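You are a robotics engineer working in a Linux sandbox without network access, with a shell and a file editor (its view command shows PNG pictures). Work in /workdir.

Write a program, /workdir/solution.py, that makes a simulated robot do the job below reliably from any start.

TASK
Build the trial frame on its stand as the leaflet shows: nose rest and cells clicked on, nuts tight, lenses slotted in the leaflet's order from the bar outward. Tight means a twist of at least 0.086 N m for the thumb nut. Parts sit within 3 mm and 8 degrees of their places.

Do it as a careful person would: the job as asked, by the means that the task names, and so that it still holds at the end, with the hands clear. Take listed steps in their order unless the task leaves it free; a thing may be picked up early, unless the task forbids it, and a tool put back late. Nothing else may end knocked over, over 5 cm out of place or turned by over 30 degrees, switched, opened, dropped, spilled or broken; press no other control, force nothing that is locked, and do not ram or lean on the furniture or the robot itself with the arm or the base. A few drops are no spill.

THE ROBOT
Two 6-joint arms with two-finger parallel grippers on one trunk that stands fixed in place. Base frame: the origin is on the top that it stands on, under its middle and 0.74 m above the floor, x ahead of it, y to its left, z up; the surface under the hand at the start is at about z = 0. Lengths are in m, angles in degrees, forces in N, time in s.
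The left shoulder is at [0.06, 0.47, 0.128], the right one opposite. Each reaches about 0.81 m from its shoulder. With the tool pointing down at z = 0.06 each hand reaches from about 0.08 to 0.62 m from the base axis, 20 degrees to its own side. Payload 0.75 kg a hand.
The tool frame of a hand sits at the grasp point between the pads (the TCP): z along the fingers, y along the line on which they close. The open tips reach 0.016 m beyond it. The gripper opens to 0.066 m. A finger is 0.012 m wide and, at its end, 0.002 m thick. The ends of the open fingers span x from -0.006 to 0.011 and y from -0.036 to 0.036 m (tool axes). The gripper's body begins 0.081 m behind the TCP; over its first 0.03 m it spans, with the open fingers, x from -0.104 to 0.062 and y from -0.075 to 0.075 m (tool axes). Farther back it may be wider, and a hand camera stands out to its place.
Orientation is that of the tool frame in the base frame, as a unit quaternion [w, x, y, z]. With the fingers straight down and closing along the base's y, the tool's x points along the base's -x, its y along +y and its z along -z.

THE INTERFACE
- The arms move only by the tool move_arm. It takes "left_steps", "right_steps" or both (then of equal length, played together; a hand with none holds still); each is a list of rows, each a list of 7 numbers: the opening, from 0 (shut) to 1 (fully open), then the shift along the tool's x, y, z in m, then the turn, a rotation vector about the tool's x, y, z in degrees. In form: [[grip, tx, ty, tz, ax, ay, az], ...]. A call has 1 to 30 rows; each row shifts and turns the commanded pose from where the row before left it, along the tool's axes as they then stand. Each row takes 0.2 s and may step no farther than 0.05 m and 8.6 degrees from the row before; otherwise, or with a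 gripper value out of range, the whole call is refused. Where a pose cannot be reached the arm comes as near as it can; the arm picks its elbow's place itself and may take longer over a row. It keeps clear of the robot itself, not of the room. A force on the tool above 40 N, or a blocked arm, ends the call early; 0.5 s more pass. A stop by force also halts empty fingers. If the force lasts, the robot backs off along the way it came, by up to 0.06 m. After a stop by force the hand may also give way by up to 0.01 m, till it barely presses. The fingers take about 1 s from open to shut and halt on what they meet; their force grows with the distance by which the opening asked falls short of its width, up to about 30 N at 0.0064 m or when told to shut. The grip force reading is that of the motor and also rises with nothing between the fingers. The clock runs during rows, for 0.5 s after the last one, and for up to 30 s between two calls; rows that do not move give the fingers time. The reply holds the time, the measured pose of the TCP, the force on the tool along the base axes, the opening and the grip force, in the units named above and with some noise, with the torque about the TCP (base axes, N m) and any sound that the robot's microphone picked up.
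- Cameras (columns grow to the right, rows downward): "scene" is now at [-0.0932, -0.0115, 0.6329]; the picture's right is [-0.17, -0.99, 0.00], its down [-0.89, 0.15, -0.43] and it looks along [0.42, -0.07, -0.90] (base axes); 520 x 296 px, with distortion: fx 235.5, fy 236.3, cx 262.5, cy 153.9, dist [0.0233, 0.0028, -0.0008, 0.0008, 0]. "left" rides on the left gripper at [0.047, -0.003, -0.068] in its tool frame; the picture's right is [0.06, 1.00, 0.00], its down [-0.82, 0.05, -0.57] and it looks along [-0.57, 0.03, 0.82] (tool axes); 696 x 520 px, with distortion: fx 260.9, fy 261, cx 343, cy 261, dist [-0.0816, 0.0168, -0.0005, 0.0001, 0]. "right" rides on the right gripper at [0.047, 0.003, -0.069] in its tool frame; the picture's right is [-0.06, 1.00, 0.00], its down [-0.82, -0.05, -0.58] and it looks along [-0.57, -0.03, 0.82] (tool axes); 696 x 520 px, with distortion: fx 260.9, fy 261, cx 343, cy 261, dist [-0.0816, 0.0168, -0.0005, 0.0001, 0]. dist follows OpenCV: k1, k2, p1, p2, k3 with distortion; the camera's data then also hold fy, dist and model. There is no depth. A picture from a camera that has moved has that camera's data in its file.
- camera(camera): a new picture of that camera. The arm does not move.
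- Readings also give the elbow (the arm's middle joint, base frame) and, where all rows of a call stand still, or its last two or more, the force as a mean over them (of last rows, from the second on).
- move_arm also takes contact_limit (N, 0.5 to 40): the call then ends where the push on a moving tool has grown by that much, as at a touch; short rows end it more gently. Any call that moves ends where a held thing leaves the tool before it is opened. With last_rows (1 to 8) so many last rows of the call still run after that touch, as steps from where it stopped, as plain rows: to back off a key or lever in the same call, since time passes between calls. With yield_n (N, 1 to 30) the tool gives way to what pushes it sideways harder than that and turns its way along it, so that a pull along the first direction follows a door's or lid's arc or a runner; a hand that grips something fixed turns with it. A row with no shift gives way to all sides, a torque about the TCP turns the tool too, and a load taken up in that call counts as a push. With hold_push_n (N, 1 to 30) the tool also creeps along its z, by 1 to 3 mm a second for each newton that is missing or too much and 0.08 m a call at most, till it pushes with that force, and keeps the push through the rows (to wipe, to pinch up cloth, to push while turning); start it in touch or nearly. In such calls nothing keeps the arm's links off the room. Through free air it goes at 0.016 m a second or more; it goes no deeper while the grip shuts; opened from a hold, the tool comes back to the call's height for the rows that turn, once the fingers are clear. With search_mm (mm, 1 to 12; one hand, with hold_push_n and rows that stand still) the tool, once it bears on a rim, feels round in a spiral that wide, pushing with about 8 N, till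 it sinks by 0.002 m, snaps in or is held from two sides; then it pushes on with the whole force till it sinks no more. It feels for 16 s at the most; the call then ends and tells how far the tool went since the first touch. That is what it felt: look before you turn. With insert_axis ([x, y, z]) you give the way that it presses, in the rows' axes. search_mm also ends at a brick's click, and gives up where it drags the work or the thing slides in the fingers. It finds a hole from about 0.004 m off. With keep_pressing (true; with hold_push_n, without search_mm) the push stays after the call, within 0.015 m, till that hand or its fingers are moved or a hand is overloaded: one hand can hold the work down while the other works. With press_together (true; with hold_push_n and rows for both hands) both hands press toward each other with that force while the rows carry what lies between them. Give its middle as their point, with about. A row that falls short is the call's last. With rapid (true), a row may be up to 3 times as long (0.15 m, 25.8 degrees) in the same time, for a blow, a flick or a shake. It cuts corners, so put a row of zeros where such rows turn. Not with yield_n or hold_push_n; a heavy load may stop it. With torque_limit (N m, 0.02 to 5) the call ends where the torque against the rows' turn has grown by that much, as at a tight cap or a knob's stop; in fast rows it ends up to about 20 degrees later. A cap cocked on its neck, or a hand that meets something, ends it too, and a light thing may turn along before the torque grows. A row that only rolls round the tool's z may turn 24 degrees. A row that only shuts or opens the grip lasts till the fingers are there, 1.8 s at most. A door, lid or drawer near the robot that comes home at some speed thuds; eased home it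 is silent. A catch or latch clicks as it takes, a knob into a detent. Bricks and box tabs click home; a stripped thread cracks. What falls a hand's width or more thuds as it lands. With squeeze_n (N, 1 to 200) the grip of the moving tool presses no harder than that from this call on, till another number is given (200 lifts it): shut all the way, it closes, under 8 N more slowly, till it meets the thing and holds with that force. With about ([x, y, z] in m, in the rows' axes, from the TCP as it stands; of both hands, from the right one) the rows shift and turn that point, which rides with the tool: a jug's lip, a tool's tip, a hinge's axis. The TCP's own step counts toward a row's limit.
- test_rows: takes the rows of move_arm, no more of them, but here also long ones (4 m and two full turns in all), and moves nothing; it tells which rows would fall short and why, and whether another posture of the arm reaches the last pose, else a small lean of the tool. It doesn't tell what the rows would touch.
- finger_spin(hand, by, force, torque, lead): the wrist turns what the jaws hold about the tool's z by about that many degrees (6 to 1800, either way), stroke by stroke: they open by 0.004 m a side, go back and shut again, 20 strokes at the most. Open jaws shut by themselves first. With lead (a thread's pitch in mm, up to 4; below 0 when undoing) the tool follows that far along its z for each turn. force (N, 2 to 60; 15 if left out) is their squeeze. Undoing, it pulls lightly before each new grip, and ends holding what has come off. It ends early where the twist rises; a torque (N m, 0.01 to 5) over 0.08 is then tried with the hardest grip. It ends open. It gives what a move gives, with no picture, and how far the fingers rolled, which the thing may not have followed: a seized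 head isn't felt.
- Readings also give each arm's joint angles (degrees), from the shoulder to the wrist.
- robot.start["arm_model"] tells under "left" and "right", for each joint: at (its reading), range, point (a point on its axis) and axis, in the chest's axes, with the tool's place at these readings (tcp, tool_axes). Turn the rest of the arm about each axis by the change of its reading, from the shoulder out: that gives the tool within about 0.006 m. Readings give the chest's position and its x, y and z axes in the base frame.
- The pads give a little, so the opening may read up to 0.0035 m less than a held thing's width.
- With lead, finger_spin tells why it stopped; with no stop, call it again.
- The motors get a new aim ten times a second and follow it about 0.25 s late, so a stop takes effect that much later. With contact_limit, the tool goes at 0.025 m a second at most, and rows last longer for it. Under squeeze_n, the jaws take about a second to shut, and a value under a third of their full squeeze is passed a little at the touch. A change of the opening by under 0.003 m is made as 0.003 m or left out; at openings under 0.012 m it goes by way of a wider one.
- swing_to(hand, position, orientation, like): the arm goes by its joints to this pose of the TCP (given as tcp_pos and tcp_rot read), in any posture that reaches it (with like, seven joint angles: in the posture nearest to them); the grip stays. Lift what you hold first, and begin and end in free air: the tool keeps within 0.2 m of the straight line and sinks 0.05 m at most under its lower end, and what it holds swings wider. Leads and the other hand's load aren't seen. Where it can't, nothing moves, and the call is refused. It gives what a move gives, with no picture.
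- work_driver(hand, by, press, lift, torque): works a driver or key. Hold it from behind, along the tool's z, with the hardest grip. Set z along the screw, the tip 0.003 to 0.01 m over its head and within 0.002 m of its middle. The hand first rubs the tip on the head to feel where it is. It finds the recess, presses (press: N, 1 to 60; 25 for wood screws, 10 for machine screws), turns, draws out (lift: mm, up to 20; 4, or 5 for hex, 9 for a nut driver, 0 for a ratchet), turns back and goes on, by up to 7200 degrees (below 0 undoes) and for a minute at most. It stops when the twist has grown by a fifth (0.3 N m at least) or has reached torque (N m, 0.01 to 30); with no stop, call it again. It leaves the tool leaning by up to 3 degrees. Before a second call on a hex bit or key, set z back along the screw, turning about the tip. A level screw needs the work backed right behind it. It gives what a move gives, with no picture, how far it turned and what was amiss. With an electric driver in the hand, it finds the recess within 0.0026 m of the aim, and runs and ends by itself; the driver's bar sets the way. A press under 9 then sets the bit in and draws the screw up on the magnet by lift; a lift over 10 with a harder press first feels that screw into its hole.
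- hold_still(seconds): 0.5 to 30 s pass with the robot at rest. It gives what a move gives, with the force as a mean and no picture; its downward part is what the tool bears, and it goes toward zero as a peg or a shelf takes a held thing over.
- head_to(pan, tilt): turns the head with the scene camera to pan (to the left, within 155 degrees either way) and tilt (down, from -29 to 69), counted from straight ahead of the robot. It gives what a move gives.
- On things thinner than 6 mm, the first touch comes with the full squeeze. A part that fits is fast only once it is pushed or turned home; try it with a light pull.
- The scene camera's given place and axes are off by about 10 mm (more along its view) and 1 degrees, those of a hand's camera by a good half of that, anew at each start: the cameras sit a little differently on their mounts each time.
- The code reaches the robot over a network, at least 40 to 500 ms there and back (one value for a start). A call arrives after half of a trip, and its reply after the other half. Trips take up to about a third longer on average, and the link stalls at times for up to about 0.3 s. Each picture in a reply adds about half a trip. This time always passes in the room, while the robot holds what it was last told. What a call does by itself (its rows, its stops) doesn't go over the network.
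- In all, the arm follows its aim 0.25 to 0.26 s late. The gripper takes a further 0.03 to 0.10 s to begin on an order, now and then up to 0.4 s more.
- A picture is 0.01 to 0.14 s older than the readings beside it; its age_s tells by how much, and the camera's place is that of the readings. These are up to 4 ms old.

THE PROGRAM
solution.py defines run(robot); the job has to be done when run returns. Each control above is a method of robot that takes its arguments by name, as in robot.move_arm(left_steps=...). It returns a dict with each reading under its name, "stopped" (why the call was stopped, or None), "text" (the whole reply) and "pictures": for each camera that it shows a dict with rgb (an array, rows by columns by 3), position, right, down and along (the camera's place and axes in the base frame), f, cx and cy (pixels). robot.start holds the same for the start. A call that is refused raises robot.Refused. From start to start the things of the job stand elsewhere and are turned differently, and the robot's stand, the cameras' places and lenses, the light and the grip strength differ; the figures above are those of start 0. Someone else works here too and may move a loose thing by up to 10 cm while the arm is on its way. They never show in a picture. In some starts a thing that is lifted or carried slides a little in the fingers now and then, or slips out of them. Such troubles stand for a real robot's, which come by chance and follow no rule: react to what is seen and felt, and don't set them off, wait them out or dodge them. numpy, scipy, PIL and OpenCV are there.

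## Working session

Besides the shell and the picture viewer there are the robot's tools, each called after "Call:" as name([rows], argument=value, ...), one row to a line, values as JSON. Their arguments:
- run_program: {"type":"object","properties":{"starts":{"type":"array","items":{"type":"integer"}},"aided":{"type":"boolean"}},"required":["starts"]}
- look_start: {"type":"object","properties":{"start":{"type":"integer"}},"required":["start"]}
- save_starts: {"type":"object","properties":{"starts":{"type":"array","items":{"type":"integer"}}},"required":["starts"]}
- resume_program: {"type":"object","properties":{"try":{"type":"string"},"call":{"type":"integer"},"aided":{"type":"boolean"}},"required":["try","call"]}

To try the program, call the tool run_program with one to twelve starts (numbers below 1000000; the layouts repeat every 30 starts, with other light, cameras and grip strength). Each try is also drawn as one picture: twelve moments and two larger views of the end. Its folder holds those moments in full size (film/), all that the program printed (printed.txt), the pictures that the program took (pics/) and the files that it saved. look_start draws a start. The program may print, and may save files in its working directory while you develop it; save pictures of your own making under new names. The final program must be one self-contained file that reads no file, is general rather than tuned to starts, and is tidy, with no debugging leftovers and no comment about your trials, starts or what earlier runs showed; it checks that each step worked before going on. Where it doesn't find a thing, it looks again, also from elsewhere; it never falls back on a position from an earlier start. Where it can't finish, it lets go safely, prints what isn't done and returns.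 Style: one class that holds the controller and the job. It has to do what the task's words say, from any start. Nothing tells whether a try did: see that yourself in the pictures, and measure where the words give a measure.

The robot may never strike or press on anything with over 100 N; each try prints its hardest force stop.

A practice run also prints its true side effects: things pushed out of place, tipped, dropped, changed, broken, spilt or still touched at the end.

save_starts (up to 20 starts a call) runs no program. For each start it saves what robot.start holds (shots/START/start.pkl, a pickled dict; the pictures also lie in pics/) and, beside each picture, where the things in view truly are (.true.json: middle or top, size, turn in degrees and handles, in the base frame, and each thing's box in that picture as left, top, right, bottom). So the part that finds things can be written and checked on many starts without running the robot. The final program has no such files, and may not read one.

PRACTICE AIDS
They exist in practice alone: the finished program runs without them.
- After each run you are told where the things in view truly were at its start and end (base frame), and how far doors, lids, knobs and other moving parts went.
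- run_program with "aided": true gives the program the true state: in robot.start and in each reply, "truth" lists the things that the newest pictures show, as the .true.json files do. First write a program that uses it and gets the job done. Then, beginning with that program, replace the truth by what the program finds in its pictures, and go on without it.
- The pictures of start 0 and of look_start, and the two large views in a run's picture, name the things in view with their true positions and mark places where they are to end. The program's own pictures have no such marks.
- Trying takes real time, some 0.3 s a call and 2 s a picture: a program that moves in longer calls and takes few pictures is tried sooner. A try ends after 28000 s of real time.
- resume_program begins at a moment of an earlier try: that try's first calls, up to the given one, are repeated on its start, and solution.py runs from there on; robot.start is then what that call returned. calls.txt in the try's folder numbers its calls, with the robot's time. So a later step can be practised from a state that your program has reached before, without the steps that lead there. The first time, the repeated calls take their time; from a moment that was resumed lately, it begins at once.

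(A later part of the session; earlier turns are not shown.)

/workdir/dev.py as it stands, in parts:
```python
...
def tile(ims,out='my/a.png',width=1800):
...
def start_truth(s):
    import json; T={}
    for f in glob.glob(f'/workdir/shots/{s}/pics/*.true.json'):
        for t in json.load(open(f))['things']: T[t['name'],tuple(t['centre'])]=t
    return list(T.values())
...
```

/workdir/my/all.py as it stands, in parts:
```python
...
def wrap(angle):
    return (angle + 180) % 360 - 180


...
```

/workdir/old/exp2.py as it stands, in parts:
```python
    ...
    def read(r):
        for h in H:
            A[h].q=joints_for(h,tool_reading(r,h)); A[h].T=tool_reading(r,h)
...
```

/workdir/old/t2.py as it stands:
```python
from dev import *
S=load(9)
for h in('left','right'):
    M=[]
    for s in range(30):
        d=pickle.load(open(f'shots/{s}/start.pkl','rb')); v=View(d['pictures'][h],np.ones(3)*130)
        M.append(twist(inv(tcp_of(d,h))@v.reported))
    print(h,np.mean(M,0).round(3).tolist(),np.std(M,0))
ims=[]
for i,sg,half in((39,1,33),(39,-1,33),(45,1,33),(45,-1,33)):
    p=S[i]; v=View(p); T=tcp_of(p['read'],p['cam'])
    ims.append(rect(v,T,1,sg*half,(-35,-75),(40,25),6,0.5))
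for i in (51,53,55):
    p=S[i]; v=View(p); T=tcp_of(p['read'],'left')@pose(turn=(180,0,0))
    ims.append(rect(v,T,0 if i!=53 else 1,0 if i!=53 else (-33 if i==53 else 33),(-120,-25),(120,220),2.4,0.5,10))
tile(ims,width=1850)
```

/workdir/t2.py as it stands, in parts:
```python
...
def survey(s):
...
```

```bash
cd /workdir && cat src/d_arms.py src/e_things.py src/f_control.py
```

```text
# ---------------------------------------------------------------------------
# The arms: six joints each, and the errors by which they differ from their readings.
# ---------------------------------------------------------------------------

SIDE = {'left': 1, 'right': -1}
UPPER, BEND, FORE, TOOL = 305.94, 11.25, 299.87, 199.82
LOWEST = np.array([-172, -100, 16, -150, 12, -172])
HIGHEST = np.array([172, 68, 172, 150, 123, 172])
PARKED = np.array([10.0, -25, 105, 0, 88, 0])
# Spread of: joint offsets, sag of shoulder and elbow, the base's pose, link lengths, the tool's pose.
ERROR_SPREAD = np.array([1, 1.5, 1.5, 2.5, 2.5, 2.5, 0.5, 0.5, 9, 9, 5, 0.5, 0.5, 0.5, 1.5, 1.5,
                         0.7, 0.7, 0.7, 0.2, 0.2, 0.2])
EXACT = np.zeros(len(ERROR_SPREAD))


def turn_y(angle, p=(0, 0, 0)):
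    c, s = math.cos(angle * RAD), math.sin(angle * RAD)
    return np.array([[c, 0, s, p[0]], [0, 1, 0, p[1]], [-s, 0, c, p[2]], [0, 0, 0, 1]])


def turn_z(angle, p=(0, 0, 0)):
    c, s = math.cos(angle * RAD), math.sin(angle * RAD)
    return np.array([[c, -s, 0, p[0]], [s, c, 0, p[1]], [0, 0, 1, p[2]], [0, 0, 0, 1]])


def leverage(q):
    """How gravity loads the shoulder and the elbow."""
    fore = math.sin((q[1] + q[2]) * RAD)
    return np.array([math.sin((q[1] + BEND) * RAD) + 0.6 * fore, fore]) - (1.0, 0.9)


def arm_base(hand, errors):
    return pose(errors[8:11] + (60, 470 * SIDE[hand], 128), errors[11:14])


def links(hand, q, errors=EXACT):
    """Frames of the six joints and of the tool."""
    q = q + errors[:6]
    q[1:3] += errors[6:8] * leverage(q)
    side, frames = -SIDE[hand], [arm_base(hand, errors)]
    for step in (turn_z(side * q[0]), turn_y(q[1] + BEND), turn_y(q[2] - BEND, (0, 0, UPPER + errors[14])),
                 turn_z(side * q[3], (0, 0, FORE + errors[15])), turn_y(q[4]), turn_z(side * q[5]),
                 pose(errors[16:19] + (0, 0, TOOL), errors[19:22])):
        frames.append(frames[-1] @ step)
    return frames[1:]


def joints_for(hand, tool, errors=EXACT):
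    """Joint readings that put the tool there; out of reach, the elbow comes out straight."""
    flange = inv(arm_base(hand, errors)) @ tool @ inv(pose(errors[16:19] + (0, 0, TOOL), errors[19:22]))
    x, y, z = flange[:3, 3]
    upper, fore = UPPER + errors[14], FORE + errors[15]
    elbow = math.acos(min(1, max(-1, (x * x + y * y + z * z - upper ** 2 - fore ** 2) / (2 * upper * fore))))
    lift = math.atan2(math.hypot(x, y), z) - math.atan2(fore * math.sin(elbow), upper + fore * math.cos(elbow))
    heading = math.atan2(y, x)
    w = (turn_z(heading / RAD) @ turn_y((lift + elbow) / RAD)).T @ flange
    side = -SIDE[hand]
    q = np.array([side * heading, lift, elbow, side * math.atan2(w[1, 2], w[0, 2]),
                  math.acos(min(1, max(-1, w[2, 2]))), side * math.atan2(w[2, 1], -w[2, 0])]) / RAD
    q[1:3] += (-BEND, BEND)
    q[1:3] -= errors[6:8] * leverage(q)
    return q - errors[:6]


def slack(q):
    """How far the joints are from their nearest limit."""
    return min((q - LOWEST).min(), (HIGHEST - q).min())


def error_jacobian(hand, q, errors):
    """The tool's motion, in the room's frame, for each of the arm's errors."""
    frames = links(hand, q, errors)
    moves = [adjoint(f) for f in frames]
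    axes = np.array([m[:, 4] if k in (1, 2, 4) else -SIDE[hand] * m[:, 5] for k, m in enumerate(moves[:6])]).T
    return np.c_[axes, axes[:, 1:3] * leverage(q), adjoint(pose(frames[0][:3, 3])),
                 moves[1][:, 2], moves[2][:, 2], moves[6]]


def tool_reading(reply, hand):
    w, x, y, z = reply[hand + '_tcp_rot']
    return pose(np.array(reply[hand + '_tcp_pos']) * 1000, Rotation.from_quat((x, y, z, w)).as_matrix())


def joint_reading(reply, hand):
    """The joints' angles, refined by the tool's pose, which is read more finely."""
    q = np.delete(reply[hand + '_joint angles'], 2)
    tool = links(hand, q)[-1]
    weight = np.array([1, 1, 1, 1.3, 1.3, 1.3])
    slope = (adjoint(pose(-tool[:3, 3])) @ error_jacobian(hand, q, EXACT)[:, :6]) * weight[:, None]
    miss = gap(tool_reading(reply, hand), tool) * weight
    return q + np.linalg.solve(slope.T @ slope + np.eye(6), slope.T @ miss)


def camera_reading(picture):
    axes = np.array([picture['right'], picture['down'], picture['along']], float).T
    return pose(np.array(picture['position']) * 1000, Rotation.from_matrix(axes).as_matrix())


def drag(q, way):
    """By how much each joint's aim has to lead it, against gravity and against friction along its way."""
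    load = leverage(q)[0]
    sag = np.array([0, -1.1 - 0.8 * load, -0.33, 0.5 * math.sin(q[3] * RAD) * math.sin(q[4] * RAD),
                    -0.3 * math.sin((q[1] + q[2] + q[4]) * RAD), 0])
    return sag + way * np.array([0.22, 0.92 + 0.3 * load, 0.48, 0.18, 0.25, 0.22])


def between(a, b, share):
    return nudge(a, gap(b, a) * share)


def pointing(direction, side):
    """Axes with z along a direction and x as nearly as may be toward a side."""
    z = unit(direction)
    y = unit(np.cross(z, side))
    return np.c_[np.cross(y, z), y, z]


FINGERS = finger_solids()
# For keeping clear of things: a finger as plain wedges, and the rail, wrist, bracket and camera of a hand.
FINGER = make_shape({'dark': [
    np.vstack([box((-2, 8.5), (0, 1.9), (16,)), box((-21.5, 19.5), (0, 22), (-35.5,))]),
    box((-27, 27), (0, 26), (-81, -35.5))]})
PALM = make_shape({'dark': [
    box((-22, 22), (-75, 75), (-103, -81)), prism(circle(38, count=8), (-235, -101)),
    box((-104, -20), (-24, 24), (-135, -81)), box((20, 62), (-16, 16), (-110, -62))]})
FINGER_ROOT = box((-21, 19), (8, 26), (-85, -68))
FOREARM = make_shape({'dark': [box((-35, 35), (-40, 40), (-310, 30))]})
PALM_CLOUD = PALM.cloud[np.unique((PALM.cloud / 9).round(), axis=0, return_index=True)[1]]
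FINGER_CLOUD = FINGER.cloud[np.unique((FINGER.cloud / 3).round(), axis=0, return_index=True)[1]]


def both_fingers(points, opening):
    points = points + (0, opening / 2, 0)
    return [points, points * (1, -1, 1)]


def hand_cloud(opening):
    return np.vstack([PALM_CLOUD, *both_fingers(FINGER_CLOUD, opening)])


def hand_hull(opening):
    return np.vstack([PALM.hull, *both_fingers(FINGER.hull, opening)])


def hand_clearance(points, narrow, wide, reach=6.0):
    """How far points (in the tool's frame) stay from a hand whose opening goes from narrow to wide.

    The palm is given 4 mm more room than the fingers.
    """
    if len(points) == 0:
        return reach
    folded, y = points.copy(), np.abs(points[:, 1])
    folded[:, 1] = np.minimum(y - narrow / 2, np.maximum(y - wide / 2, 1.0))
    return -max(depth_in(FINGER, folded, reach).max(), depth_in(PALM, points, reach + 4).max() + 4)


# Balls (x, y, z, radius) that cover a hand, for keeping it from the other arm and the room.
HAND_BALLS = np.array([(2, 18, -5, 26), (2, -18, -5, 26), (0, 32, -50, 36), (0, -32, -50, 36), (0, 48, -92, 36),
                       (0, -48, -92, 36), (-72, 0, -108, 46), (42, 0, -86, 34), (0, 0, -125, 48), (0, 0, -190, 48)])
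MAST_BALLS = np.linspace((0, 0, 30, 50), (-60, 0, 630, 50), 12)
# The middle of what a hand's camera sees beside the fingers, as a direction in the tool's frame.
SIGHT = np.array([-0.156, 0, 0.988])
DOWN = np.diag([-1.0, 1.0, -1.0])


def arm_balls(hand, q, errors):
    frames = links(hand, q, errors)
    shoulder, elbow, wrist = (frames[k][:3, 3] for k in (1, 2, 3))
    limbs = np.vstack([np.linspace(shoulder, elbow, 5), np.linspace(elbow, wrist, 7)[1:-1]])
    return np.vstack([np.c_[limbs, np.full(len(limbs), 50)],
                      np.c_[carry(frames[6], HAND_BALLS[:, :3]), HAND_BALLS[:, 3]]])


def ball_gap(a, b):
    return (np.linalg.norm(a[:, None, :3] - b[:, :3], axis=2) - a[:, 3:] - b[:, 3]).min()


# ---------------------------------------------------------------------------
# The job, as the leaflet shows it.
# ---------------------------------------------------------------------------

SHAPES = {'stand': make_shape(stand_solids()), 'parts board': make_shape(parts_board_solids()),
          'lens board': make_shape(lens_board_solids()), 'bar': make_shape(bar_solids()),
          'nose rest': make_shape(nose_rest_solids()), 'cell': make_shape(cell_solids()),
          'side arm': make_shape(side_arm_solids()), 'nut': make_shape(nut_solids())}
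# Material and half size of the three flat things that the parts stand on.
PLATES = {'stand': ('teal', (91.7, 79.7)), 'parts board': ('wood', (99.8, 99.8)),
          'lens board': ('wood', (99.8, 99.8))}
# Lenses from the bar outward, for the cells on the left and on the right as seen from the front.
LENS_ORDER = {-1: ('red', 'yellow', 'green'), 1: ('black', 'blue', 'white')}
SHAPES.update({colour + ' lens': make_shape(lens_solids(colour)) for side in LENS_ORDER.values() for colour in side})
# Where the parts are kept: the board and the poses on it.
HOMES = {'bar': ('lens board', [pose((0, 62, 32))]), 'nose rest': ('parts board', [pose((66, -72, 54.3))]),
         'cell': ('parts board', [pose((55, 12, 70)), pose((55, 78, 70))]),
         'side arm': ('parts board', [pose((-42, -65, 43)), pose((-80, -65, 43))]), 'nut': ('parts board', [])}
HOMES['lens'] = 'lens board', [pose((x, y, 27.3)) for x in (-62, 0, 62) for y in (-8, -68)]
# The directions of each kind of part that can point up when it lies loose.
RESTS = {'bar': [EZ, EY], 'nut': [EZ, -EZ, EY], 'lens': [EY],
         'nose rest': [(0, -0.94, -0.35), (0, 0.9, 0.44), (-0.99, 0, -0.11), (0.99, 0, -0.11)],
         'cell': [EY, (0, 0.85, -0.53), (0, -0.96, 0.28), EZ, (0.91, 0.05, -0.4), (-0.91, 0.05, -0.4)],
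         'side arm': [(0, 0.21, 0.98), EX, -EX, -EZ]}
# The leaflet is a card that leans back from its lower edge; all else on the bench is lower than the ceiling.
LEAFLET_LEAN, LEAFLET_HALF, LEAFLET_HEIGHT = 27, 212, 300
CEILING = 118


class Setback(Exception):
    """A step did not go as planned."""


class Node(SimpleNamespace):
    """An arm, a camera or a thing; each equals only itself."""
    __eq__, __ne__, __hash__ = object.__eq__, object.__ne__, object.__hash__


class FrameBuilder:
    """Builds the trial frame with two arms and their hand cameras."""

    def __init__(self, robot):
        self.robot = robot
        self.cov = np.zeros((0, 0))
        self.things, self.leaflet = [], pose((455, 0, 0))
        self.arms = [self.add_arm(hand) for hand in SIDE]
        self.take_readings(robot.start)
        self.stand, self.parts_board, self.lens_board = self.plates = [self.add_thing(name, name) for name in PLATES]

    # -- What is known: one filter over the arms' errors and the poses of all things -------------

    def add_unknowns(self, spread):
        count = len(self.cov)
        self.cov = np.pad(self.cov, (0, len(spread)))
        self.cov[count:, count:] = np.diag(np.square(spread))
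        return slice(count, count + len(spread))

    def add_arm(self, hand):
        picture = self.robot.start['pictures'][hand]
        tool = tool_reading(self.robot.start, hand)
        mount = inv(tool) @ camera_reading(picture)
        arm = Node(name=hand, kind='arm', state='free', parent=None, errors=EXACT.copy(), load=None, grip=1.0,
                              at=self.add_unknowns(ERROR_SPREAD), q=joints_for(hand, tool), aim=None, sure=False,
                              way=np.zeros(6), bias=np.zeros((2, 6)), mount=mount, white=grey_level(picture['rgb']))
        arm.camera = Node(name=hand + ' camera', kind='camera', parent=arm, local=mount,
                                     at=self.add_unknowns((5, 4, 7, 0.4, 0.4, 0.4)))
        return arm

    def add_thing(self, name, model):
        thing = Node(name=name, model=model, kind='lens' if model.endswith(' lens') else model,
                                shape=SHAPES[model], parent=None, local=None, at=self.add_unknowns(np.zeros(6)),
                                state='unseen', usual=0.0)
        self.things.append(thing)
        return thing

    def other(self, arm):
        return self.arms[arm is self.arms[0]]

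    def place_of(self, node):
        """The pose in the room of an arm's tool, a camera or a thing."""
        if node is None:
            return np.eye(4)
        if node.kind == 'arm':
            return links(node.name, node.q, node.errors)[-1]
        return self.place_of(node.parent) @ node.local

    def motion_of(self, node):
        """How a node moves in the room with each of the filter's unknowns."""
        out = np.zeros((6, len(self.cov)))
        while node is not None:
            out[:, node.at] = (error_jacobian(node.name, node.q, node.errors) if node.kind == 'arm'
                               else adjoint(self.place_of(node)))
            node = node.parent
        return out

    def relative_motion(self, thing, node):
        """The same for a thing as seen from a node, along the thing's own axes."""
        return adjoint(inv(self.place_of(thing))) @ (self.motion_of(thing) - self.motion_of(node))

    def put(self, thing, parent, place, state):
        """Forget where a thing was and take it to be about there."""
        thing.parent, thing.local, thing.state = parent, inv(self.place_of(parent)) @ place, state
        self.cov[thing.at] = self.cov[:, thing.at] = 0

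    def attach(self, thing, parent, state):
        """From now on the thing moves with another parent."""
        change = np.eye(len(self.cov))
        change[thing.at] = self.relative_motion(thing, parent)
        thing.local = inv(self.place_of(parent)) @ self.place_of(thing)
        thing.parent, thing.state, self.cov = parent, state, change @ self.cov @ change.T

    def doubt(self, thing, spread, place):
        """Covariance for spreads about a thing's middle: along the axes of the tool that holds it, or the room's."""
        axes = thing.local[:3, :3].T if thing.state == 'held' else place[:3, :3].T
        return scatter(pose(thing.shape.middle, axes), spread)

    def loosen(self, thing, spread):
        self.cov[thing.at, thing.at] += self.doubt(thing, spread, self.place_of(thing))

    def fuse(self, thing, camera, fit, floor, gate):
        """Update the filter with a fitted pose, unless that is too far from what the filter expects."""
        wanted = inv(self.place_of(camera)) @ fit.place

        def miss():
            return twist(inv(self.place_of(thing)) @ self.place_of(camera) @ wanted)

        jacobian = self.relative_motion(thing, camera)
        spread = self.cov @ jacobian.T
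        prior = jacobian @ spread + 1e-6 * np.eye(6)
        blunt = np.linalg.inv(np.eye(6) + fit.information @ floor)
        information = blunt @ fit.information
        gain = np.linalg.inv(np.eye(6) + information @ prior)
        shift = prior @ gain @ (information @ miss() + blunt @ fit.pull)
        left_over = miss() - shift
        fit.surprise = shift @ np.linalg.solve(prior, shift) + left_over @ information @ left_over
        if fit.surprise > gate:
            return False
        for _ in range(2):
            step = spread @ np.linalg.solve(prior, miss() - left_over)
            for arm in self.arms:
                arm.errors = arm.errors + step[arm.at]
            for node in [arm.camera for arm in self.arms] + self.things:
                if node.local is not None:
                    node.local = stepped(node.local, step[node.at])
        self.cov = self.cov - spread @ gain @ information @ spread.T
        self.cov = (self.cov + self.cov.T) / 2
        return True

    def set_joints(self, arm, q):
        """Take new joint readings; the tool's own small error fades as the posture changes."""
        kept = math.exp(-np.linalg.norm(q - arm.q) / 60)
        tool = np.arange(arm.at.stop - 6, arm.at.stop)
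        arm.q, arm.errors = q, np.r_[arm.errors[:-6], arm.errors[-6:] * kept]
        self.cov[tool] *= kept
        self.cov[:, tool] *= kept
        self.cov[tool, tool] += (1 - kept ** 2 + 0.002) * ERROR_SPREAD[-6:] ** 2

    def take_readings(self, reply):
        for arm in self.arms:
            self.set_joints(arm, joint_reading(reply, arm.name))
            arm.opening = reply[arm.name + '_opening'] * 1000
            arm.force = np.array(reply[arm.name + '_ft_force'])
        return reply

    # -- Moving ----------------------------------------------------------------------------------

    def call(self, control, **arguments):
        try:
            return self.take_readings(getattr(self.robot, control)(**arguments))
        except self.robot.Refused as refusal:
            raise Setback(f'{control} was refused: {refusal}') from refusal

    def lead(self, arm, q):
        """The aim that brings the joints to q."""
        return q + drag(q, arm.way) + arm.bias[(arm.way > 0) * 1, range(6)]

    def anchor(self, arm):
        """Set the commanded pose anew, which rows can only change but not tell."""
        aim = self.lead(arm, arm.q)
        tool = links(arm.name, aim)[-1]
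        x, y, z, w = Rotation.from_matrix(tool[:3, :3]).as_quat()
        self.call('swing_to', hand=arm.name, position=(tool[:3, 3] / 1000).tolist(), orientation=[w, x, y, z],
                  like=np.insert(aim, 2, 0).tolist())
        arm.aim, arm.sure = aim, True

    def send(self, arm, aims, **options):
        """Play joint aims as rows; gives the reason if the arm was stopped."""
        frames = [links(arm.name, arm.aim)[-1]]
        for aim in aims:
            start, end = frames[-1], links(arm.name, aim)[-1]
            step = gap(end, start)
            count = 1 + int(max(np.linalg.norm(step[:3]) / 49, np.linalg.norm(step[3:]) / 8.5))
            frames += [between(start, end, (k + 1) / count) for k in range(count)]
        for first in range(0, len(frames) - 1, 30):
            part = frames[first:first + 31]
            rows = [[arm.grip, *(twist(inv(a) @ b) / (1000, 1000, 1000, 1, 1, 1)).tolist()]
                    for a, b in zip(part, part[1:])]
            reply = self.call('move_arm', **{arm.name + '_steps': rows}, **options)
            if reply['stopped']:
                arm.aim, arm.sure = arm.q, False
                return reply['stopped']
        arm.aim = aims[-1]
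        return None

    def move(self, arm, path, pace=32.0, learn=True, **options):
        """Take the joints along a path, at most pace millimetres a row, easing in and out."""
        path = np.array([arm.q, *path])
        tools = [links(arm.name, q)[-1] for q in path]
        steps = np.array([gap(b, a) for a, b in zip(tools, tools[1:])])
        cost = np.max([np.linalg.norm(steps[:, :3], axis=1), np.linalg.norm(steps[:, 3:], axis=1) * 4.2,
                       np.abs(np.diff(path, axis=0)).max(1) * 3], 0)
        done = np.r_[0, np.cumsum(cost + 1e-6)]
        count = int(done[-1] / pace + min(2.9, 1 + done[-1] / 8))
        speed = np.minimum(1, np.minimum(np.arange(1, count + 1) / 2, np.arange(count, 0, -1) / 4))
        marks = np.cumsum(speed) / speed.sum() * done[-1]
        aims, last, stride = [], arm.q, np.zeros(6)
        for q in np.array([np.interp(marks, done, joint) for joint in path.T]).T:
            way = np.where(np.abs(q - last) > 0.02, np.sign(q - last), arm.way)
            stride = np.where(way == arm.way, stride, 0) + np.abs(q - last)
            arm.way, last = way, q
            aims.append(self.lead(arm, q))
        stopped = self.send(arm, aims, **options)
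        if learn and not stopped:
            miss = (arm.aim - self.lead(arm, arm.q)) * (stride > 0.6)
            if np.abs(miss).max() > 1.2:
                arm.sure = False
            else:
                forward = (arm.way > 0) * 1
                arm.bias[forward, range(6)] += 0.3 * miss
                arm.bias[1 - forward, range(6)] += 0.15 * miss
        return stopped

    def line_to(self, arm, tool):
        """The joint path that takes the tool straight to a pose."""
        start = self.place_of(arm)
        count = 1 + int(np.linalg.norm(gap(tool, start) * (1, 1, 1, 2, 2, 2)) / 8)
        return [np.clip(joints_for(arm.name, between(start, tool, (k + 1) / count), arm.errors), LOWEST, HIGHEST)
                for k in range(count)]

    def aside(self, arm, tool, points, along):
        """How far points that ride with the tool are beside their places, across a direction."""
        miss = carry(tool, points) - carry(self.place_of(arm), points)
        return miss - np.outer(miss @ along, along)
```

```bash
cd /workdir && cat src/g_look.py src/h_travel.py
```

```text
    # -- Looking ---------------------------------------------------------------------------------

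    def snap(self, arm, picture=None):
        """A new view through a hand's camera."""
        if picture is None:
            picture = self.robot.camera(camera=arm.name)['pictures'][arm.name]
        self.set_joints(arm, joints_for(arm.name, camera_reading(picture) @ inv(arm.mount)))
        view = make_view(picture, arm.white)
        view.arm, view.pose = arm, self.place_of(arm.camera)
        own = [PALM.solids[0]] + [s for piece in FINGERS + [FINGER_ROOT] for s in both_fingers(piece, arm.opening)]
        mask_out(view, [carry(inv(arm.camera.local), solid) for solid in own])
        other = self.other(arm)
        frames = links(other.name, other.q, other.errors)
        view.hand = [(PALM, frames[6]), (FOREARM, frames[3])] + [
            (FINGER, frames[6] @ np.diag((1, side, 1, 1)) @ pose((0, other.opening / 2, 0))) for side in (1, -1)]
        return view

    def sight(self, view, thing, place):
        """A view with all that may hide a thing in it, if the thing is at that place."""
        back = inv(view.pose)
        middle = carry(back @ place, thing.shape.middle)
        others = []
        for shape, where in view.hand + [(t.shape, self.place_of(t)) for t in self.things
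                                         if t is not thing and t.state != 'unseen']:
            centre = carry(back @ where, shape.middle)
            along = np.clip(centre @ middle / (middle @ middle), 0, 1)
            if np.linalg.norm(centre - along * middle) < shape.radius + thing.shape.radius:
                others.append((shape, back @ where))
        return view, others

    def fit(self, view, thing, leeway=12, place=None, spread=np.zeros(6)):
        """Fit a thing in the newest view of a camera, near where the filter has it or near a place."""
        view.pose = self.place_of(view.arm.camera)
        place = self.place_of(thing) if place is None else place
        moves = adjoint(inv(place)) @ (self.motion_of(thing if thing.state != 'unseen' else None)
                                       - self.motion_of(view.arm.camera))
        cov = moves @ self.cov @ moves.T + self.doubt(thing, spread, place) + 1e-6 * np.eye(6)
        return align([self.sight(view, thing, place)], thing.shape, place, cov, leeway)

    def accept(self, view, thing, fit, gate=math.inf):
        """Take a fit into the filter, allowing for what is not exact in the shapes and the lens."""
        ray = thing.shape.middle - (inv(fit.place) @ view.pose)[:3, 3]
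        far, size = np.linalg.norm(ray), thing.shape.radius
        side = 0.1 + far / 1200
        turn = side / size / RAD
        floor = scatter(pose(thing.shape.middle, pointing(ray, (0.6, 0.7, 0.4))),
                        (side, side, side * max(1.5, far / size), 2 * turn, 2 * turn, turn))
        taken = self.fuse(thing, view.arm.camera, fit, floor, gate)
        view.pose = self.place_of(view.arm.camera)
        return taken

    def shift_to(self, view, thing, fit, spread):
        """A thing is found somewhere else than where it was."""
        self.put(thing, thing.parent, fit.prior, 'loose' if thing.state == 'unseen' else thing.state)
        self.loosen(thing, spread)
        self.accept(view, thing, fit)

    def calibrate(self, arm, picture=None):
        """Find how a camera sits on its hand from the look of the fingers."""
        view = self.snap(arm, picture)
        mask_out(view, [])
        arm.shape = make_shape({'dark': [s for piece in FINGERS for s in both_fingers(piece, arm.opening)]})
        if self.cov[arm.camera.at, arm.camera.at].trace() > 10:
            given, trials = arm.camera.local, []
            for shift in itertools.product((0, -7, 7), (0,), (0, -9, 9), (0,), (0,), (0,)):
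                arm.camera.local = nudge(given, np.array(shift))
                fit = self.fit(view, arm, 60)
                trials.append((fit.support, (inv(fit.place) @ view.pose)[:3, 3].tolist()))
            arm.camera.local = pose(max(trials)[1], given[:3, :3])
        fit = self.fit(view, arm, 6)
        if fit.support > 0.35:
            self.accept(view, arm, fit)
        return fit

    def in_view(self, view, thing):
        """The share of a thing that lies in the clear part of a view."""
        cloud = thing.shape.cloud[::1 + len(thing.shape.cloud) // 200]
        points = carry(inv(view.pose) @ self.place_of(thing), cloud)
        return np.mean(sample(view.clear, project(view, points)) * (points[:, 2] > 15))

    def plate_fit(self, view, plate):
        """The best fit of the stand or a board anywhere in a view, or None."""
        material, half = PLATES[plate.model]
        fits = [self.fit(view, plate, 12, spot @ turn_z(quarter), (15, 15, 0, 0, 0, 6))
                for spot in plate_spots(view, material, half, 2)
                for quarter in range(0, 360, 90 if half[0] == half[1] else 180)]
        best = max((f for f in fits if f.count > 300 and f.support > 0.5), key=upright_support, default=None)
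        return best if best and upright_support(best) > 0.35 else None

    def find_plates(self, view, wanted):
        """Search a view for plates, the plainest first; what stands on one is taken to have moved with it."""
        seen = []
        while True:
            fits = [(plate, self.plate_fit(view, plate)) for plate in wanted if plate not in seen]
            fits = [(plate, fit) for plate, fit in fits if fit]
            if not fits:
                return seen
            plate, fit = max(fits, key=lambda f: f[1].support * min(f[1].count, 450))
            if plate.state == 'unseen' or not self.accept(view, plate, fit, 30):
                self.shift_to(view, plate, fit, (60, 60, 0, 0, 0, 20))
            seen.append(plate)

    def track_plates(self, view):
        """Follow the stand and the boards in a new view; gives those that it shows."""
        seen, missing = [], [plate for plate in self.plates if plate.state == 'unseen']
        for plate in sorted((p for p in self.plates if p not in missing), key=lambda p: -self.in_view(view, p)):
            if self.in_view(view, plate) < 0.08:
                continue
            self.loosen(plate, (0.15, 0.15, 0, 0, 0, 0.05))
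            fit = self.fit(view, plate)
            if fit.support > 0.45 and fit.count > 50 + fit.reach ** 2 and self.accept(view, plate, fit, 30):
                seen.append(plate)
            elif fit.count > 150:
                missing.append(plate)
        return seen + self.find_plates(view, missing)

    def fit_in(self, views, thing, place, spread):
        """Fit a thing in several views, whose poses are taken as they are."""
        return align([self.sight(view, thing, place) for view in views], thing.shape, place,
                     self.doubt(thing, spread, place))

    def vacant(self, thing, place, leeway):
        """Whether a thing could be at a place without being inside another."""
        points, middle = carry(place, thing.shape.cloud[::3]), carry(place, thing.shape.middle)
        for other in self.things:
            if other is not thing and other.state != 'unseen':
                back = inv(self.place_of(other))
                twin = other.kind == thing.kind and np.linalg.norm(carry(back, middle) - other.shape.middle) < 6
                if twin or depth_in(other.shape, carry(back, points)).max() > leeway:
                    return False
        return True

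    def homes_of(self, thing):
        board, places = HOMES[thing.kind]
        board = next(plate for plate in self.plates if plate.name == board)
        return [self.place_of(board) @ place for place in places]

    def rests_of(self, thing):
        """The ways in which a thing may lie: on a level top, or astray on its holder."""
        astray = [pose(home[:3, 3] * EZ - thing.shape.middle * (1, 1, 0)) for home in HOMES[thing.kind][1][:1]]
        return [resting_pose(thing.shape, unit(up)) for up in RESTS[thing.kind]] + astray

    def best_fit(self, views, thing, places, spread):
        fits = [self.fit_in(views, thing, place, spread) for place in places if self.vacant(thing, place, 4.5)]
        return max((fit for fit in fits if fit.count > 30 and self.vacant(thing, fit.place, 3)), key=merit, default=None)

    def sweep_for(self, views, thing, low, high):
        """The best fit of a thing that lies loose between two corners."""
        edges = [edge_maps(view, [outline(view, t.shape, inv(view.pose) @ self.place_of(t), step=1.5)
                                  for t in self.things if t is not thing and t.state != 'unseen']) for view in views]
        return self.best_fit(views, thing, sweep(views, edges, thing.shape, self.rests_of(thing), low, high, 24),
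                             (3, 3, 2, 7, 7, 8))

    # -- Getting about ---------------------------------------------------------------------------

    def extent(self, arm):
        """Points that span a hand and its load, in the tool's frame."""
        points = hand_hull(max(arm.opening, 66 * arm.grip))
        return np.vstack([points, carry(arm.load.local, arm.load.shape.hull)]) if arm.load else points

    def balls(self, arm, q):
        balls = arm_balls(arm.name, q, arm.errors)
        if arm.load:
            hull = arm.load.shape.hull
            points = carry(links(arm.name, q, arm.errors)[-1] @ arm.load.local, hull[::1 + len(hull) // 12])
            balls = np.vstack([balls, np.c_[points, np.full(len(points), 10)]])
        return balls

    def room_gap(self, balls):
        """How far balls are from the leaflet and the head's mast."""
        local = carry(inv(self.leaflet @ turn_y(LEAFLET_LEAN)), balls[:, :3])
        nearest = np.clip(local, (0, -LEAFLET_HALF, 0), (150, LEAFLET_HALF, LEAFLET_HEIGHT))
        return min((np.linalg.norm(local - nearest, axis=1) - balls[:, 3]).min(), ball_gap(balls, MAST_BALLS))

    def rise(self, arm, q):
        """The joint path on which a hand goes straight up from q till it is above all that is on the bench."""
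        tool = links(arm.name, q, arm.errors)[-1]
        need = CEILING - carry(tool, self.extent(arm))[:, 2].min()
        heights = np.linspace(0, need, 2 + int(need / 10))[1:] if need > 0 else []
        return [q] + [np.clip(joints_for(arm.name, lifted(tool, z), arm.errors), LOWEST, HIGHEST) for z in heights]

    def crossing(self, arm, start, end, tuck):
        """A joint path that stays above the bench, with the arm tucked in on the way by some degrees."""
        path, extent = [], self.extent(arm)
        for share in np.linspace(0, 1, 2 + int((np.abs(end - start).max() + tuck) / 3)):
            q = start + share * (end - start) + tuck * math.sin(math.pi * share) * np.array([0, -1, 0.7, 0, 0, 0])
            q = np.clip(q, LOWEST, HIGHEST)
            while carry(links(arm.name, q, arm.errors)[-1], extent)[:, 2].min() < CEILING - 5 and q[1] > LOWEST[1]:
                q[1] -= 0.5
            path.append(q)
        return path

    def route(self, arm, q):
        """A path to q that is clear of the room and the other arm, or None."""
        up, down = self.rise(arm, arm.q), self.rise(arm, q)[::-1]
        other = self.balls(self.other(arm), self.other(arm).q)

        def gaps(path):
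            return np.array([(self.room_gap(b), ball_gap(b, other)) for b in (self.balls(arm, p) for p in path)])

        least = np.minimum((20, 25), gaps([up[-1], down[0]]).min(0) - 2)
        if gaps(down)[:, 1].min() < 15:
            return None
        for tuck in (0, 12, 25, 45):
            across = self.crossing(arm, up[-1], down[0], tuck)
            if np.all(gaps(across) > least):
                return up + across + down
        return None

    def follow(self, arm, path, pace=32.0):
        stopped = self.move(arm, path, pace)
        if stopped:
            raise Setback(f'the {arm.name} arm was stopped: {stopped}')

    def travel(self, arm, q):
        """Take an arm to a posture over the top of things; the other arm makes way if it has to."""
        if not arm.sure:
            self.follow(arm, self.rise(arm, arm.q), 20)
            self.anchor(arm)
        path = self.route(arm, q)
        if path is None and np.abs(self.other(arm).q - PARKED)[:5].max() > 5:
            self.park(self.other(arm))
            path = self.route(arm, q)
        if path is None:
            raise Setback(f'the {arm.name} arm has no clear way')
        self.follow(arm, path)

    def park(self, arm):
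        parked = np.r_[PARKED[:5], np.clip(arm.q[5], -90, 90)]
        self.follow(arm, self.route(arm, parked) or self.rise(arm, arm.q) + [parked])

    def viewpoint(self, arm, target, distance, tilts=(0, 12, 24, 36), headings=range(-180, 180, 30), near=None):
        """The handiest posture from which an arm's camera sees a point, with a cost; None if there is none."""
        found, near = [], arm.q if near is None else near
        for tilt, heading in itertools.product(tilts, headings):
            axes = rot((0, 0, heading)) @ rot((0, 9 - tilt, 0)) @ DOWN
            tool = pose(target - axes @ (distance * SIGHT + arm.mount[:3, 3]), axes)
            q = joints_for(arm.name, tool, arm.errors)
            if slack(q) > 3 and carry(tool, self.extent(arm))[:, 2].min() > CEILING - 15:
                found.append((3 * abs(tilt - tilts[0]) + 0.3 * np.abs(q - near).sum(), tilt, heading, q))
        for cost, _, _, q in sorted(found):
            if self.room_gap(self.balls(arm, q)) > 20:
                return cost, q
        return None
```

```bash
cd /workdir; cat dev.py x_log.py x_survey.py x_trim.py build.sh t2.py
```

```text
import glob,pickle,time,sys
exec(compile(''.join(open(f).read() for f in sorted(glob.glob('/workdir/src/[a-z]_*.py'))),'/workdir/my/all.py','exec'))
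open('/workdir/my/all.py','w').write(''.join(open(f).read() for f in sorted(glob.glob('/workdir/src/[a-z]_*.py'))))
from lib import sheet,load
np.set_printoptions(precision=2,suppress=True,linewidth=190)
def tile(ims,out='my/a.png',width=1800):
    rows=[[]]
    for im in ims:
        if rows[-1] and sum(i.shape[1]+4 for i in rows[-1])+im.shape[1]>width: rows.append([])
        rows[-1].append(im)
    R=[]
    for r in rows:
        h=max(i.shape[0] for i in r); x=np.hstack([cv2.copyMakeBorder(i,0,h-i.shape[0]+4,0,4,0) for i in r]); R.append(x)
    w=max(r.shape[1] for r in R); cv2.imwrite(out,np.vstack([cv2.copyMakeBorder(r,0,0,0,w-r.shape[1],0) for r in R]))
MOUNT={'left':pose((47.05,-2.82,-68.7),(-28.083,-26.428,83.64)),'right':pose((47.05,2.82,-68.7),(-26.85,-28.553,90.216))}
def start_truth(s):
    import json; T={}
    for f in glob.glob(f'/workdir/shots/{s}/pics/*.true.json'):
        for t in json.load(open(f))['things']: T[t['name'],tuple(t['centre'])]=t
    return list(T.values())
class Fake:
    class Refused(Exception): pass
    def __init__(s,start): s.start=start
def fake(s): return Fake(pickle.load(open(f'/workdir/shots/{s}/start.pkl','rb')))
def draw(rgb,view,items,scale=2,crop=None,flip=True,text=''):
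    "items: (shape, place in room[, others]) or fit lines"
    im=cv2.resize(np.uint8(rgb)[:,:,::-1],None,fx=scale,fy=scale,interpolation=cv2.INTER_CUBIC); P=[]
    for it in items:
        o=outline(view,it[0],inv(view.pose)@it[1],it[2] if len(it)>2 else (),2.5); P.append(o.pixel)
        if not len(o.pixel): continue
        off,w=find_edges(view,o,3); g=borne_out(off,w,np.zeros(len(off)),1.0)
        for p,gg in zip(o.pixel,g): cv2.circle(im,tuple(np.round(((p+0.5)*scale-0.5)*4).astype(int)),3,(0,255,0) if gg>0.3 else (0,0,255),-1,cv2.LINE_AA,2)
    if crop is not None and len(np.vstack(P)):
        P=np.vstack(P if crop>0 else P[-1:]); lo=np.maximum(0,(P.min(0)-abs(crop))*scale).astype(int); hi=((P.max(0)+abs(crop))*scale).astype(int); im=im[lo[1]:hi[1],lo[0]:hi[0]]
    im=np.ascontiguousarray(im[::-1,::-1] if flip else im)
    if text: cv2.putText(im,text,(3,14),0,0.5,(255,0,255),1,cv2.LINE_AA)
    return im
STARTS=list(range(30))+[46,76,106,136,166,196,226,256]
class Sim:
    "kinematic stand-in for the robot: rows are followed exactly"
    class Refused(Exception): pass
    def __init__(s,n):
        s.start=fake(n).start; s.T={h:tool_reading(s.start,h) for h in SIDE}; s.op={h:66. for h in SIDE}; s.t=0
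        s.m={h:inv(s.T[h])@camera_reading(s.start['pictures'][h]) for h in SIDE}
    def reply(s):
        r={'stopped':None,'time':s.t,'text':''}
        for h,T in s.T.items():
            q=joints_for(h,T); q=q-drag(q,0); T=links(h,q)[-1]; x,y,z,w=Rotation.from_matrix(T[:3,:3]).as_quat()
            r.update({h+'_tcp_pos':T[:3,3]/1000,h+'_tcp_rot':[w,x,y,z],h+'_joint angles':np.insert(q,2,0),h+'_opening':s.op[h]/1000,h+'_ft_force':[0,0,0],h+'_grip_force':0})
        return r
    def swing_to(s,hand,position,orientation,like):
        s.T[hand]=tool_reading({hand+'_tcp_pos':position,hand+'_tcp_rot':orientation},hand); return s.reply()
    def move_arm(s,**kw):
        for h in SIDE:
            for r in kw.get(h+'_steps',[]): s.T[h]=s.T[h]@pose(np.array(r[1:4])*1000,r[4:]); s.op[h]=66*r[0]; s.t+=0.2
        return s.reply()
    def camera(s,camera):
        C=tool_reading(s.reply(),camera)@s.m[camera]; p=dict(s.start['pictures'][camera]); p.update(position=C[:3,3]/1000,right=C[:3,0],down=C[:3,1],along=C[:3,2]); return {'pictures':{camera:p}}
import io,os,json
class _U(pickle.Unpickler):
    def persistent_load(s,k): return SHAPES.get(k)
    def find_class(s,m,n): return Node if n in('Node','SimpleNamespace') else super().find_class(m,n)
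def folder(run,start): return f'/workdir/runs/{run:03d}_start{start}'
def entries(run,start):
    f=open(folder(run,start)+'/log.pkl','rb'); E=[]
    files=sorted(p for p in glob.glob(folder(run,start)+'/pics/*.png') if not os.path.basename(p).startswith('000') and 'scene' not in p)
    while True:
        try: e=pickle.load(f)
        except Exception: return E
        e['file']=None if e['picture']['png'] is not None else files[e['shot']-1] if e['shot']<=len(files) else None; E.append(e)
def pic(e):
    p=dict(e['picture']); p['rgb']=cv2.imdecode(p['png'],1) if p['png'] is not None else cv2.imread(e['file'])[:,:,::-1]; return p
def restore(e):
    B=FrameBuilder.__new__(FrameBuilder); B.__dict__=_U(io.BytesIO(e['state'])).load(); B.cov=np.float64(B.cov); B.robot=None
    for a in B.arms: a.state='free'
    return B,B.arms[e['arm']=='right']


import pickle,os,io,time,traceback
np.set_printoptions(precision=1,suppress=True,linewidth=190)
class _P(pickle.Pickler):
    def persistent_id(s,o):
        for k,v in SHAPES.items():
            if o is v: return k
        if isinstance(o,SimpleNamespace) and (hasattr(o,'slope_x') or hasattr(o,'planes')): return 'none'
    def reducer_override(s,o):
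        return (SimpleNamespace,(),o.__dict__) if isinstance(o,Node) else NotImplemented
def _dump(B):
    f=io.BytesIO(); _P(f).dump({k:(np.float32(v) if k=='cov' else v) for k,v in B.__dict__.items() if k not in('robot','logf','shot','now','truth')}); return f.getvalue()
class Logged(FrameBuilder):
    def __init__(s,robot):
        s.logf=open('log.pkl','wb'); s.shot=0; s.now=0; s.truth=robot.start.get('truth'); super().__init__(robot)
    def take_readings(s,reply):
        s.now=reply['time']; return super().take_readings(reply)
    def snap(s,arm,picture=None):
        given=picture is not None
        if not given:
            r=s.robot.camera(camera=arm.name); picture=r['pictures'][arm.name]; s.truth=r.get('truth')
        p={k:v for k,v in picture.items() if k!='rgb'}
        p['png']=cv2.imencode('.png',np.uint8(picture['rgb']))[1] if given else None
        s.shot+=not given
        pickle.dump(dict(state=_dump(s),picture=p,arm=arm.name,truth=s.truth,time=s.now,shot=s.shot,where=[f.name for f in traceback.extract_stack()[-5:-1]]),s.logf); s.logf.flush()
        return super().snap(arm,picture)
def run(robot):
    B=Logged(robot); L,R=B.arms
    for a in B.arms: B.calibrate(a,robot.start['pictures'][a.name])
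    for a in B.arms: B.anchor(a)
    def go(a,target,d,**kw):
        r=B.viewpoint(a,np.array(target,float),d,**kw)
        if r is None: print('no viewpoint',target); return None
        B.travel(a,r[1]); v=B.snap(a)
        for p in B.plates:
            if p.state=='unseen':
                r=B.find_plate(v,p); print(' find',p.name,r and np.round(np.array(r[:2])*100),p.state)
            else:
                f=B.fit(v,p)
                if f.count>100: print(' fit',p.name,round(f.support,2),f.count,twist(inv(B.place_of(p))@f.place))
                if f.count>100 and f.support>0.45: B.accept(v,p,f)
        print(a.name,'t',B.now,a.sure); return v
    R.grip=0.3; go(R,(310,-200,0),400,headings=(0,)); B.calibrate(R)
    L.grip=0.3; go(L,(310,200,0),400,headings=(0,)); B.calibrate(L)
    L.grip=R.grip=1.0
    go(L,(540,60,100),400,tilts=(50,),headings=(-20,))
    c=B.place_of(B.parts_board)[:3,3] if B.parts_board.state!='unseen' else np.array([320,240,0])
    go(L,c+(60,-30,0),290,tilts=(9,),headings=(0,))
    go(L,c+(-60,0,0),290,tilts=(0,),headings=(0,))
    go(L,c+(0,-20,0),290,tilts=(12,),headings=(-90,))
    go(R,B.place_of(B.lens_board)[:3,3],270,tilts=(24,),headings=(0,))
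    print('END',B.now)

import pickle,os
def run(robot):
    B=FrameBuilder(robot); V=int(os.getcwd().split('start')[-1]); rng=np.random.default_rng(3); log=[]
    for a in B.arms: B.anchor(a)
    B.move(B.arms[1],[np.array([10.,-20,100,0,90,10])]); a=B.arms[0]; P=np.array([[0,0,20.],[0,0,20]])
    for i in range(14):
        while True:
            yaw=rng.uniform(-180,180); T=pose((rng.uniform(230,340),rng.uniform(-60,90),130),rot((0,0,yaw))@rot((0,rng.choice([0,0,15,-15,30,-30]),0))@np.diag([-1.,1,-1]))
            if slack(joints_for('left',T))>5 and slack(joints_for('left',lifted(T,30)))>5: break
        def rec(tag):
            m=B.aside(a,T,P,EZ)[0]; r=unit(T[:3,3]*(1,1,0)-(60,470,0)); log.append((i,tag,m@r,m@np.cross(EZ,r),B.place_of(a)[2,3]-T[2,3]-tag,a.q.copy(),a.force))
        B.move(a,[joints_for('left',lifted(T,30))]); B.move(a,B.line_to(a,lifted(T,16)),8); rec(16)
        off=np.zeros(3); last=16; pitch=np.array([0,1,1,0,1,0],bool); dq=joints_for('left',lifted(T,0))-joints_for('left',lifted(T,16))
        for z in(11.5,7.5,3.5,0,-4,-8):
            err=carry(lifted(T,last),P[0])-carry(B.place_of(a),P[0]); err[2]*=0.3
            if V!=0 and z>=0: off+=err*(0.5 if V in(2,4,6) else 0.85)
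            goal=joints_for('left',pose(off)@lifted(T,z)); prev=joints_for('left',pose(off)@lifted(T,last))
            need=joints_for('left',pose(err)@lifted(B.place_of(a),z-last))-a.q
            if V in(1,2,5,6): way=np.where(np.abs(need)>0.04,np.sign(need),0)
            else: way=np.where(np.abs(need)>0.04,np.sign(need),a.way)
            if V in(5,6): way=np.clip(need/0.08,-1,1)
            if V==0 or z<0: way=np.where(pitch,way,a.way*(V==0))
            keep=a.bias[(a.way>0)*1,range(6)] if z==11.5 else keep
            a.way=way; aims=[q+drag(q,way)+keep for q in((prev+goal*2)/3,goal)]
            B.send(a,aims); rec(z); last=z
    pickle.dump(log,open('log.pkl','wb'))
#!/bin/bash
# build.sh [extra dev files]: concatenates the sources into solution.py
cd /workdir; cat src/[a-z]_*.py "$@" > solution.py; python -c "import ast;ast.parse(open('solution.py').read())"; wc -l solution.py
exec(open('dev.py').read())
S12=(0,1,2,3,4,6,9,12,19,20,21,24)
TN={'bar':'bridge bar','cell':'lens cell','nut':'thumb nut','nose rest':'nose rest','side arm':'side arm','red lens':'minus sphere lens','black lens':'plus sphere lens','yellow lens':'minus cylinder lens','blue lens':'plus cylinder lens','green lens':'filter lens','white lens':'prism lens','stand':'trial frame stand','lens board':'trial lens board','parts board':'frame parts board'}
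def survey(s):
    d,Vs=pickle.load(open(f'my/sv{s}.pkl','rb')); B=FrameBuilder.__new__(FrameBuilder); B.__dict__=d; V=[]; T={}
    for rgb,P,truth,clear,arm,f,c,dist in Vs:
        a=B.arms[arm=='right']; v=make_view(dict(rgb=rgb,f=f[0],fy=f[1],cx=c[0],cy=c[1],dist=dist),a.white); v.pose=P; v.clear=np.float32(clear); v.rgb=rgb; v.hand=[]; v.arm=a; V.append(v)
        for t in truth: T[t['name'],tuple(t['centre'])]=t
    T=list(T.values()); A=[];Bb=[]
    for p in B.plates:
        for t in T:
            if t['name']==TN[p.name]: A.append(np.array(t['centre'][:2])*1000); Bb.append(p.local[:2,3])
    M=cv2.estimateAffinePartial2D(np.array(A),np.array(Bb),ransacReprojThreshold=50)[0]
    for t in T: t['at']=np.r_[M@np.r_[np.array(t['centre'][:2])*1000,1],t['centre'][2]*1000]
    return B,V,T
if __name__=='__main__':
  ims=[]
  for s in [int(a) for a in sys.argv[1:]] or S12:
    B,V,T=survey(s); t0=time.time(); out=[]
    parts=[B.add_thing(m,m) for m in ['bar']+[c+' lens' for v in LENS_ORDER.values() for c in v]+['side arm']*2+['cell']*2+['nose rest']+['nut']*2]
    def rec(th,f,how):
        B.put(th,None,f.place,'loose'); c=carry(f.place,th.shape.middle); t=min((t for t in T if t['name']==TN[th.name]),key=lambda t:np.linalg.norm(t['at']-c))
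        d=np.linalg.norm(t['at']-c); tl=angle_between(f.place[:3,2],EZ)
        out.append(f"{th.name[:4]}{how}{merit(f)*100:.0f}"+(f"!d{d:.0f}" if d>5 else '')+(f"!t{tl:.0f}/{t['tilt']}" if abs(tl-t['tilt'])>12 else ''))
    for th in parts:
        vs=V[6:] if HOMES[th.kind][0]=='lens board' else V[3:6]
        f=B.best_fit(vs,th,B.homes_of(th),(1.5,1.5,0.5,2,3,2))
        if f and merit(f)>0.4: rec(th,f,'h')
        elif f: out.append(f'({th.name[:4]}{merit(f)*100:.0f})')
    c=B.parts_board.local[:2,3]
    for th in parts:
        if th.state=='unseen':
            f=B.sweep_for(V[3:6],th,c-(190,190),c+(210,150))
            if f: rec(th,f,'s')
            else: out.append(th.name+' NONE')
    print(s,' '.join(out),round(time.time()-t0),flush=True)
    ims.append(draw(V[4].rgb,V[4],[(th.shape,th.local) for th in parts if th.local is not None],1.5,text=str(s))[330:,200:900])
  tile(ims,width=2150)
```

```bash
cd /workdir && cat > t3.py <<'E'
exec(open('t2.py').read().split("if __name__")[0])
ims=[]
for s in (0,4,19):
    B,V,T=survey(s)
    for k in (2,1,0): ims.append(np.ascontiguousarray(cv2.resize(np.uint8(V[k].rgb)[::-1,::-1,::-1],None,fx=0.85,fy=0.85,interpolation=cv2.INTER_AREA)))
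tile(ims,width=1800)
print(sorted({t['name'] for t in T})); print(T[0])
for s in range(30):
    T=start_truth(s); d={}
    for t in T: d.setdefault(t['name'],t)
    if 'trial lens board' in d and 'bridge bar' in d:
        print(s,[round(wrap(d[n]['turn']-d['trial lens board']['turn'])) if 'turn' in d[n] else None for n in d if 'lens' in n and 'cell' not in n or 'bar' in n],end='; ')
E
python t3.py
```

```text
['bridge bar', 'filter lens', 'frame parts board', 'lens cell', 'minus cylinder lens', 'minus sphere lens', 'nose rest', 'plus cylinder lens', 'plus sphere lens', 'prism lens', 'side arm', 'thumb nut', 'trial frame stand', 'trial lens board']
{'name': 'trial frame stand', 'centre': [0.335, 0.025, 0.041], 'size': [0.184, 0.16, 0.082], 'yaw': 5.0, 'tilt': 0, 'foot_top_z': [0.0, 0.082], 'at': array([333.07,  25.73,  41.  ])}
0 [None, None, None, None, None, None, None, None]; 2 [None, None, None, None, None, None, None, None]; 3 [None, None, None, None, None, None, None, None]; 5 [None, None, None, None, None, None, None, None]; 7 [None, None, None, None, None, None, None, None]; 8 [None, None, None, None, None, None, None, None]; 9 [None, None, None, None, None, None, None, None]; 10 [None, None, None, None, None, None, None, None]; 11 [None, None, None, None, None, None, None, None]; 12 [None, None, None, None, None, None, None, None]; 13 [None, None, None, None, None, None, None, None]; 15 [None, None, None, None, None, None, None, None]; 17 [None, None, None, None, None, None, None, None]; 18 [None, None, None, None, None, None, None, None]; 21 [None, None, None, None, None, None, None, None]; 23 [None, None, None, None, None, None, None, None]; 24 [None, None, None, None, None, None, None, None]; 26 [None, None, None, None, None, None, None, None]; 27 [None, None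, None, None, None, None, None, None]; 29 [None, None, None, None, None, None, None, None]; 
```

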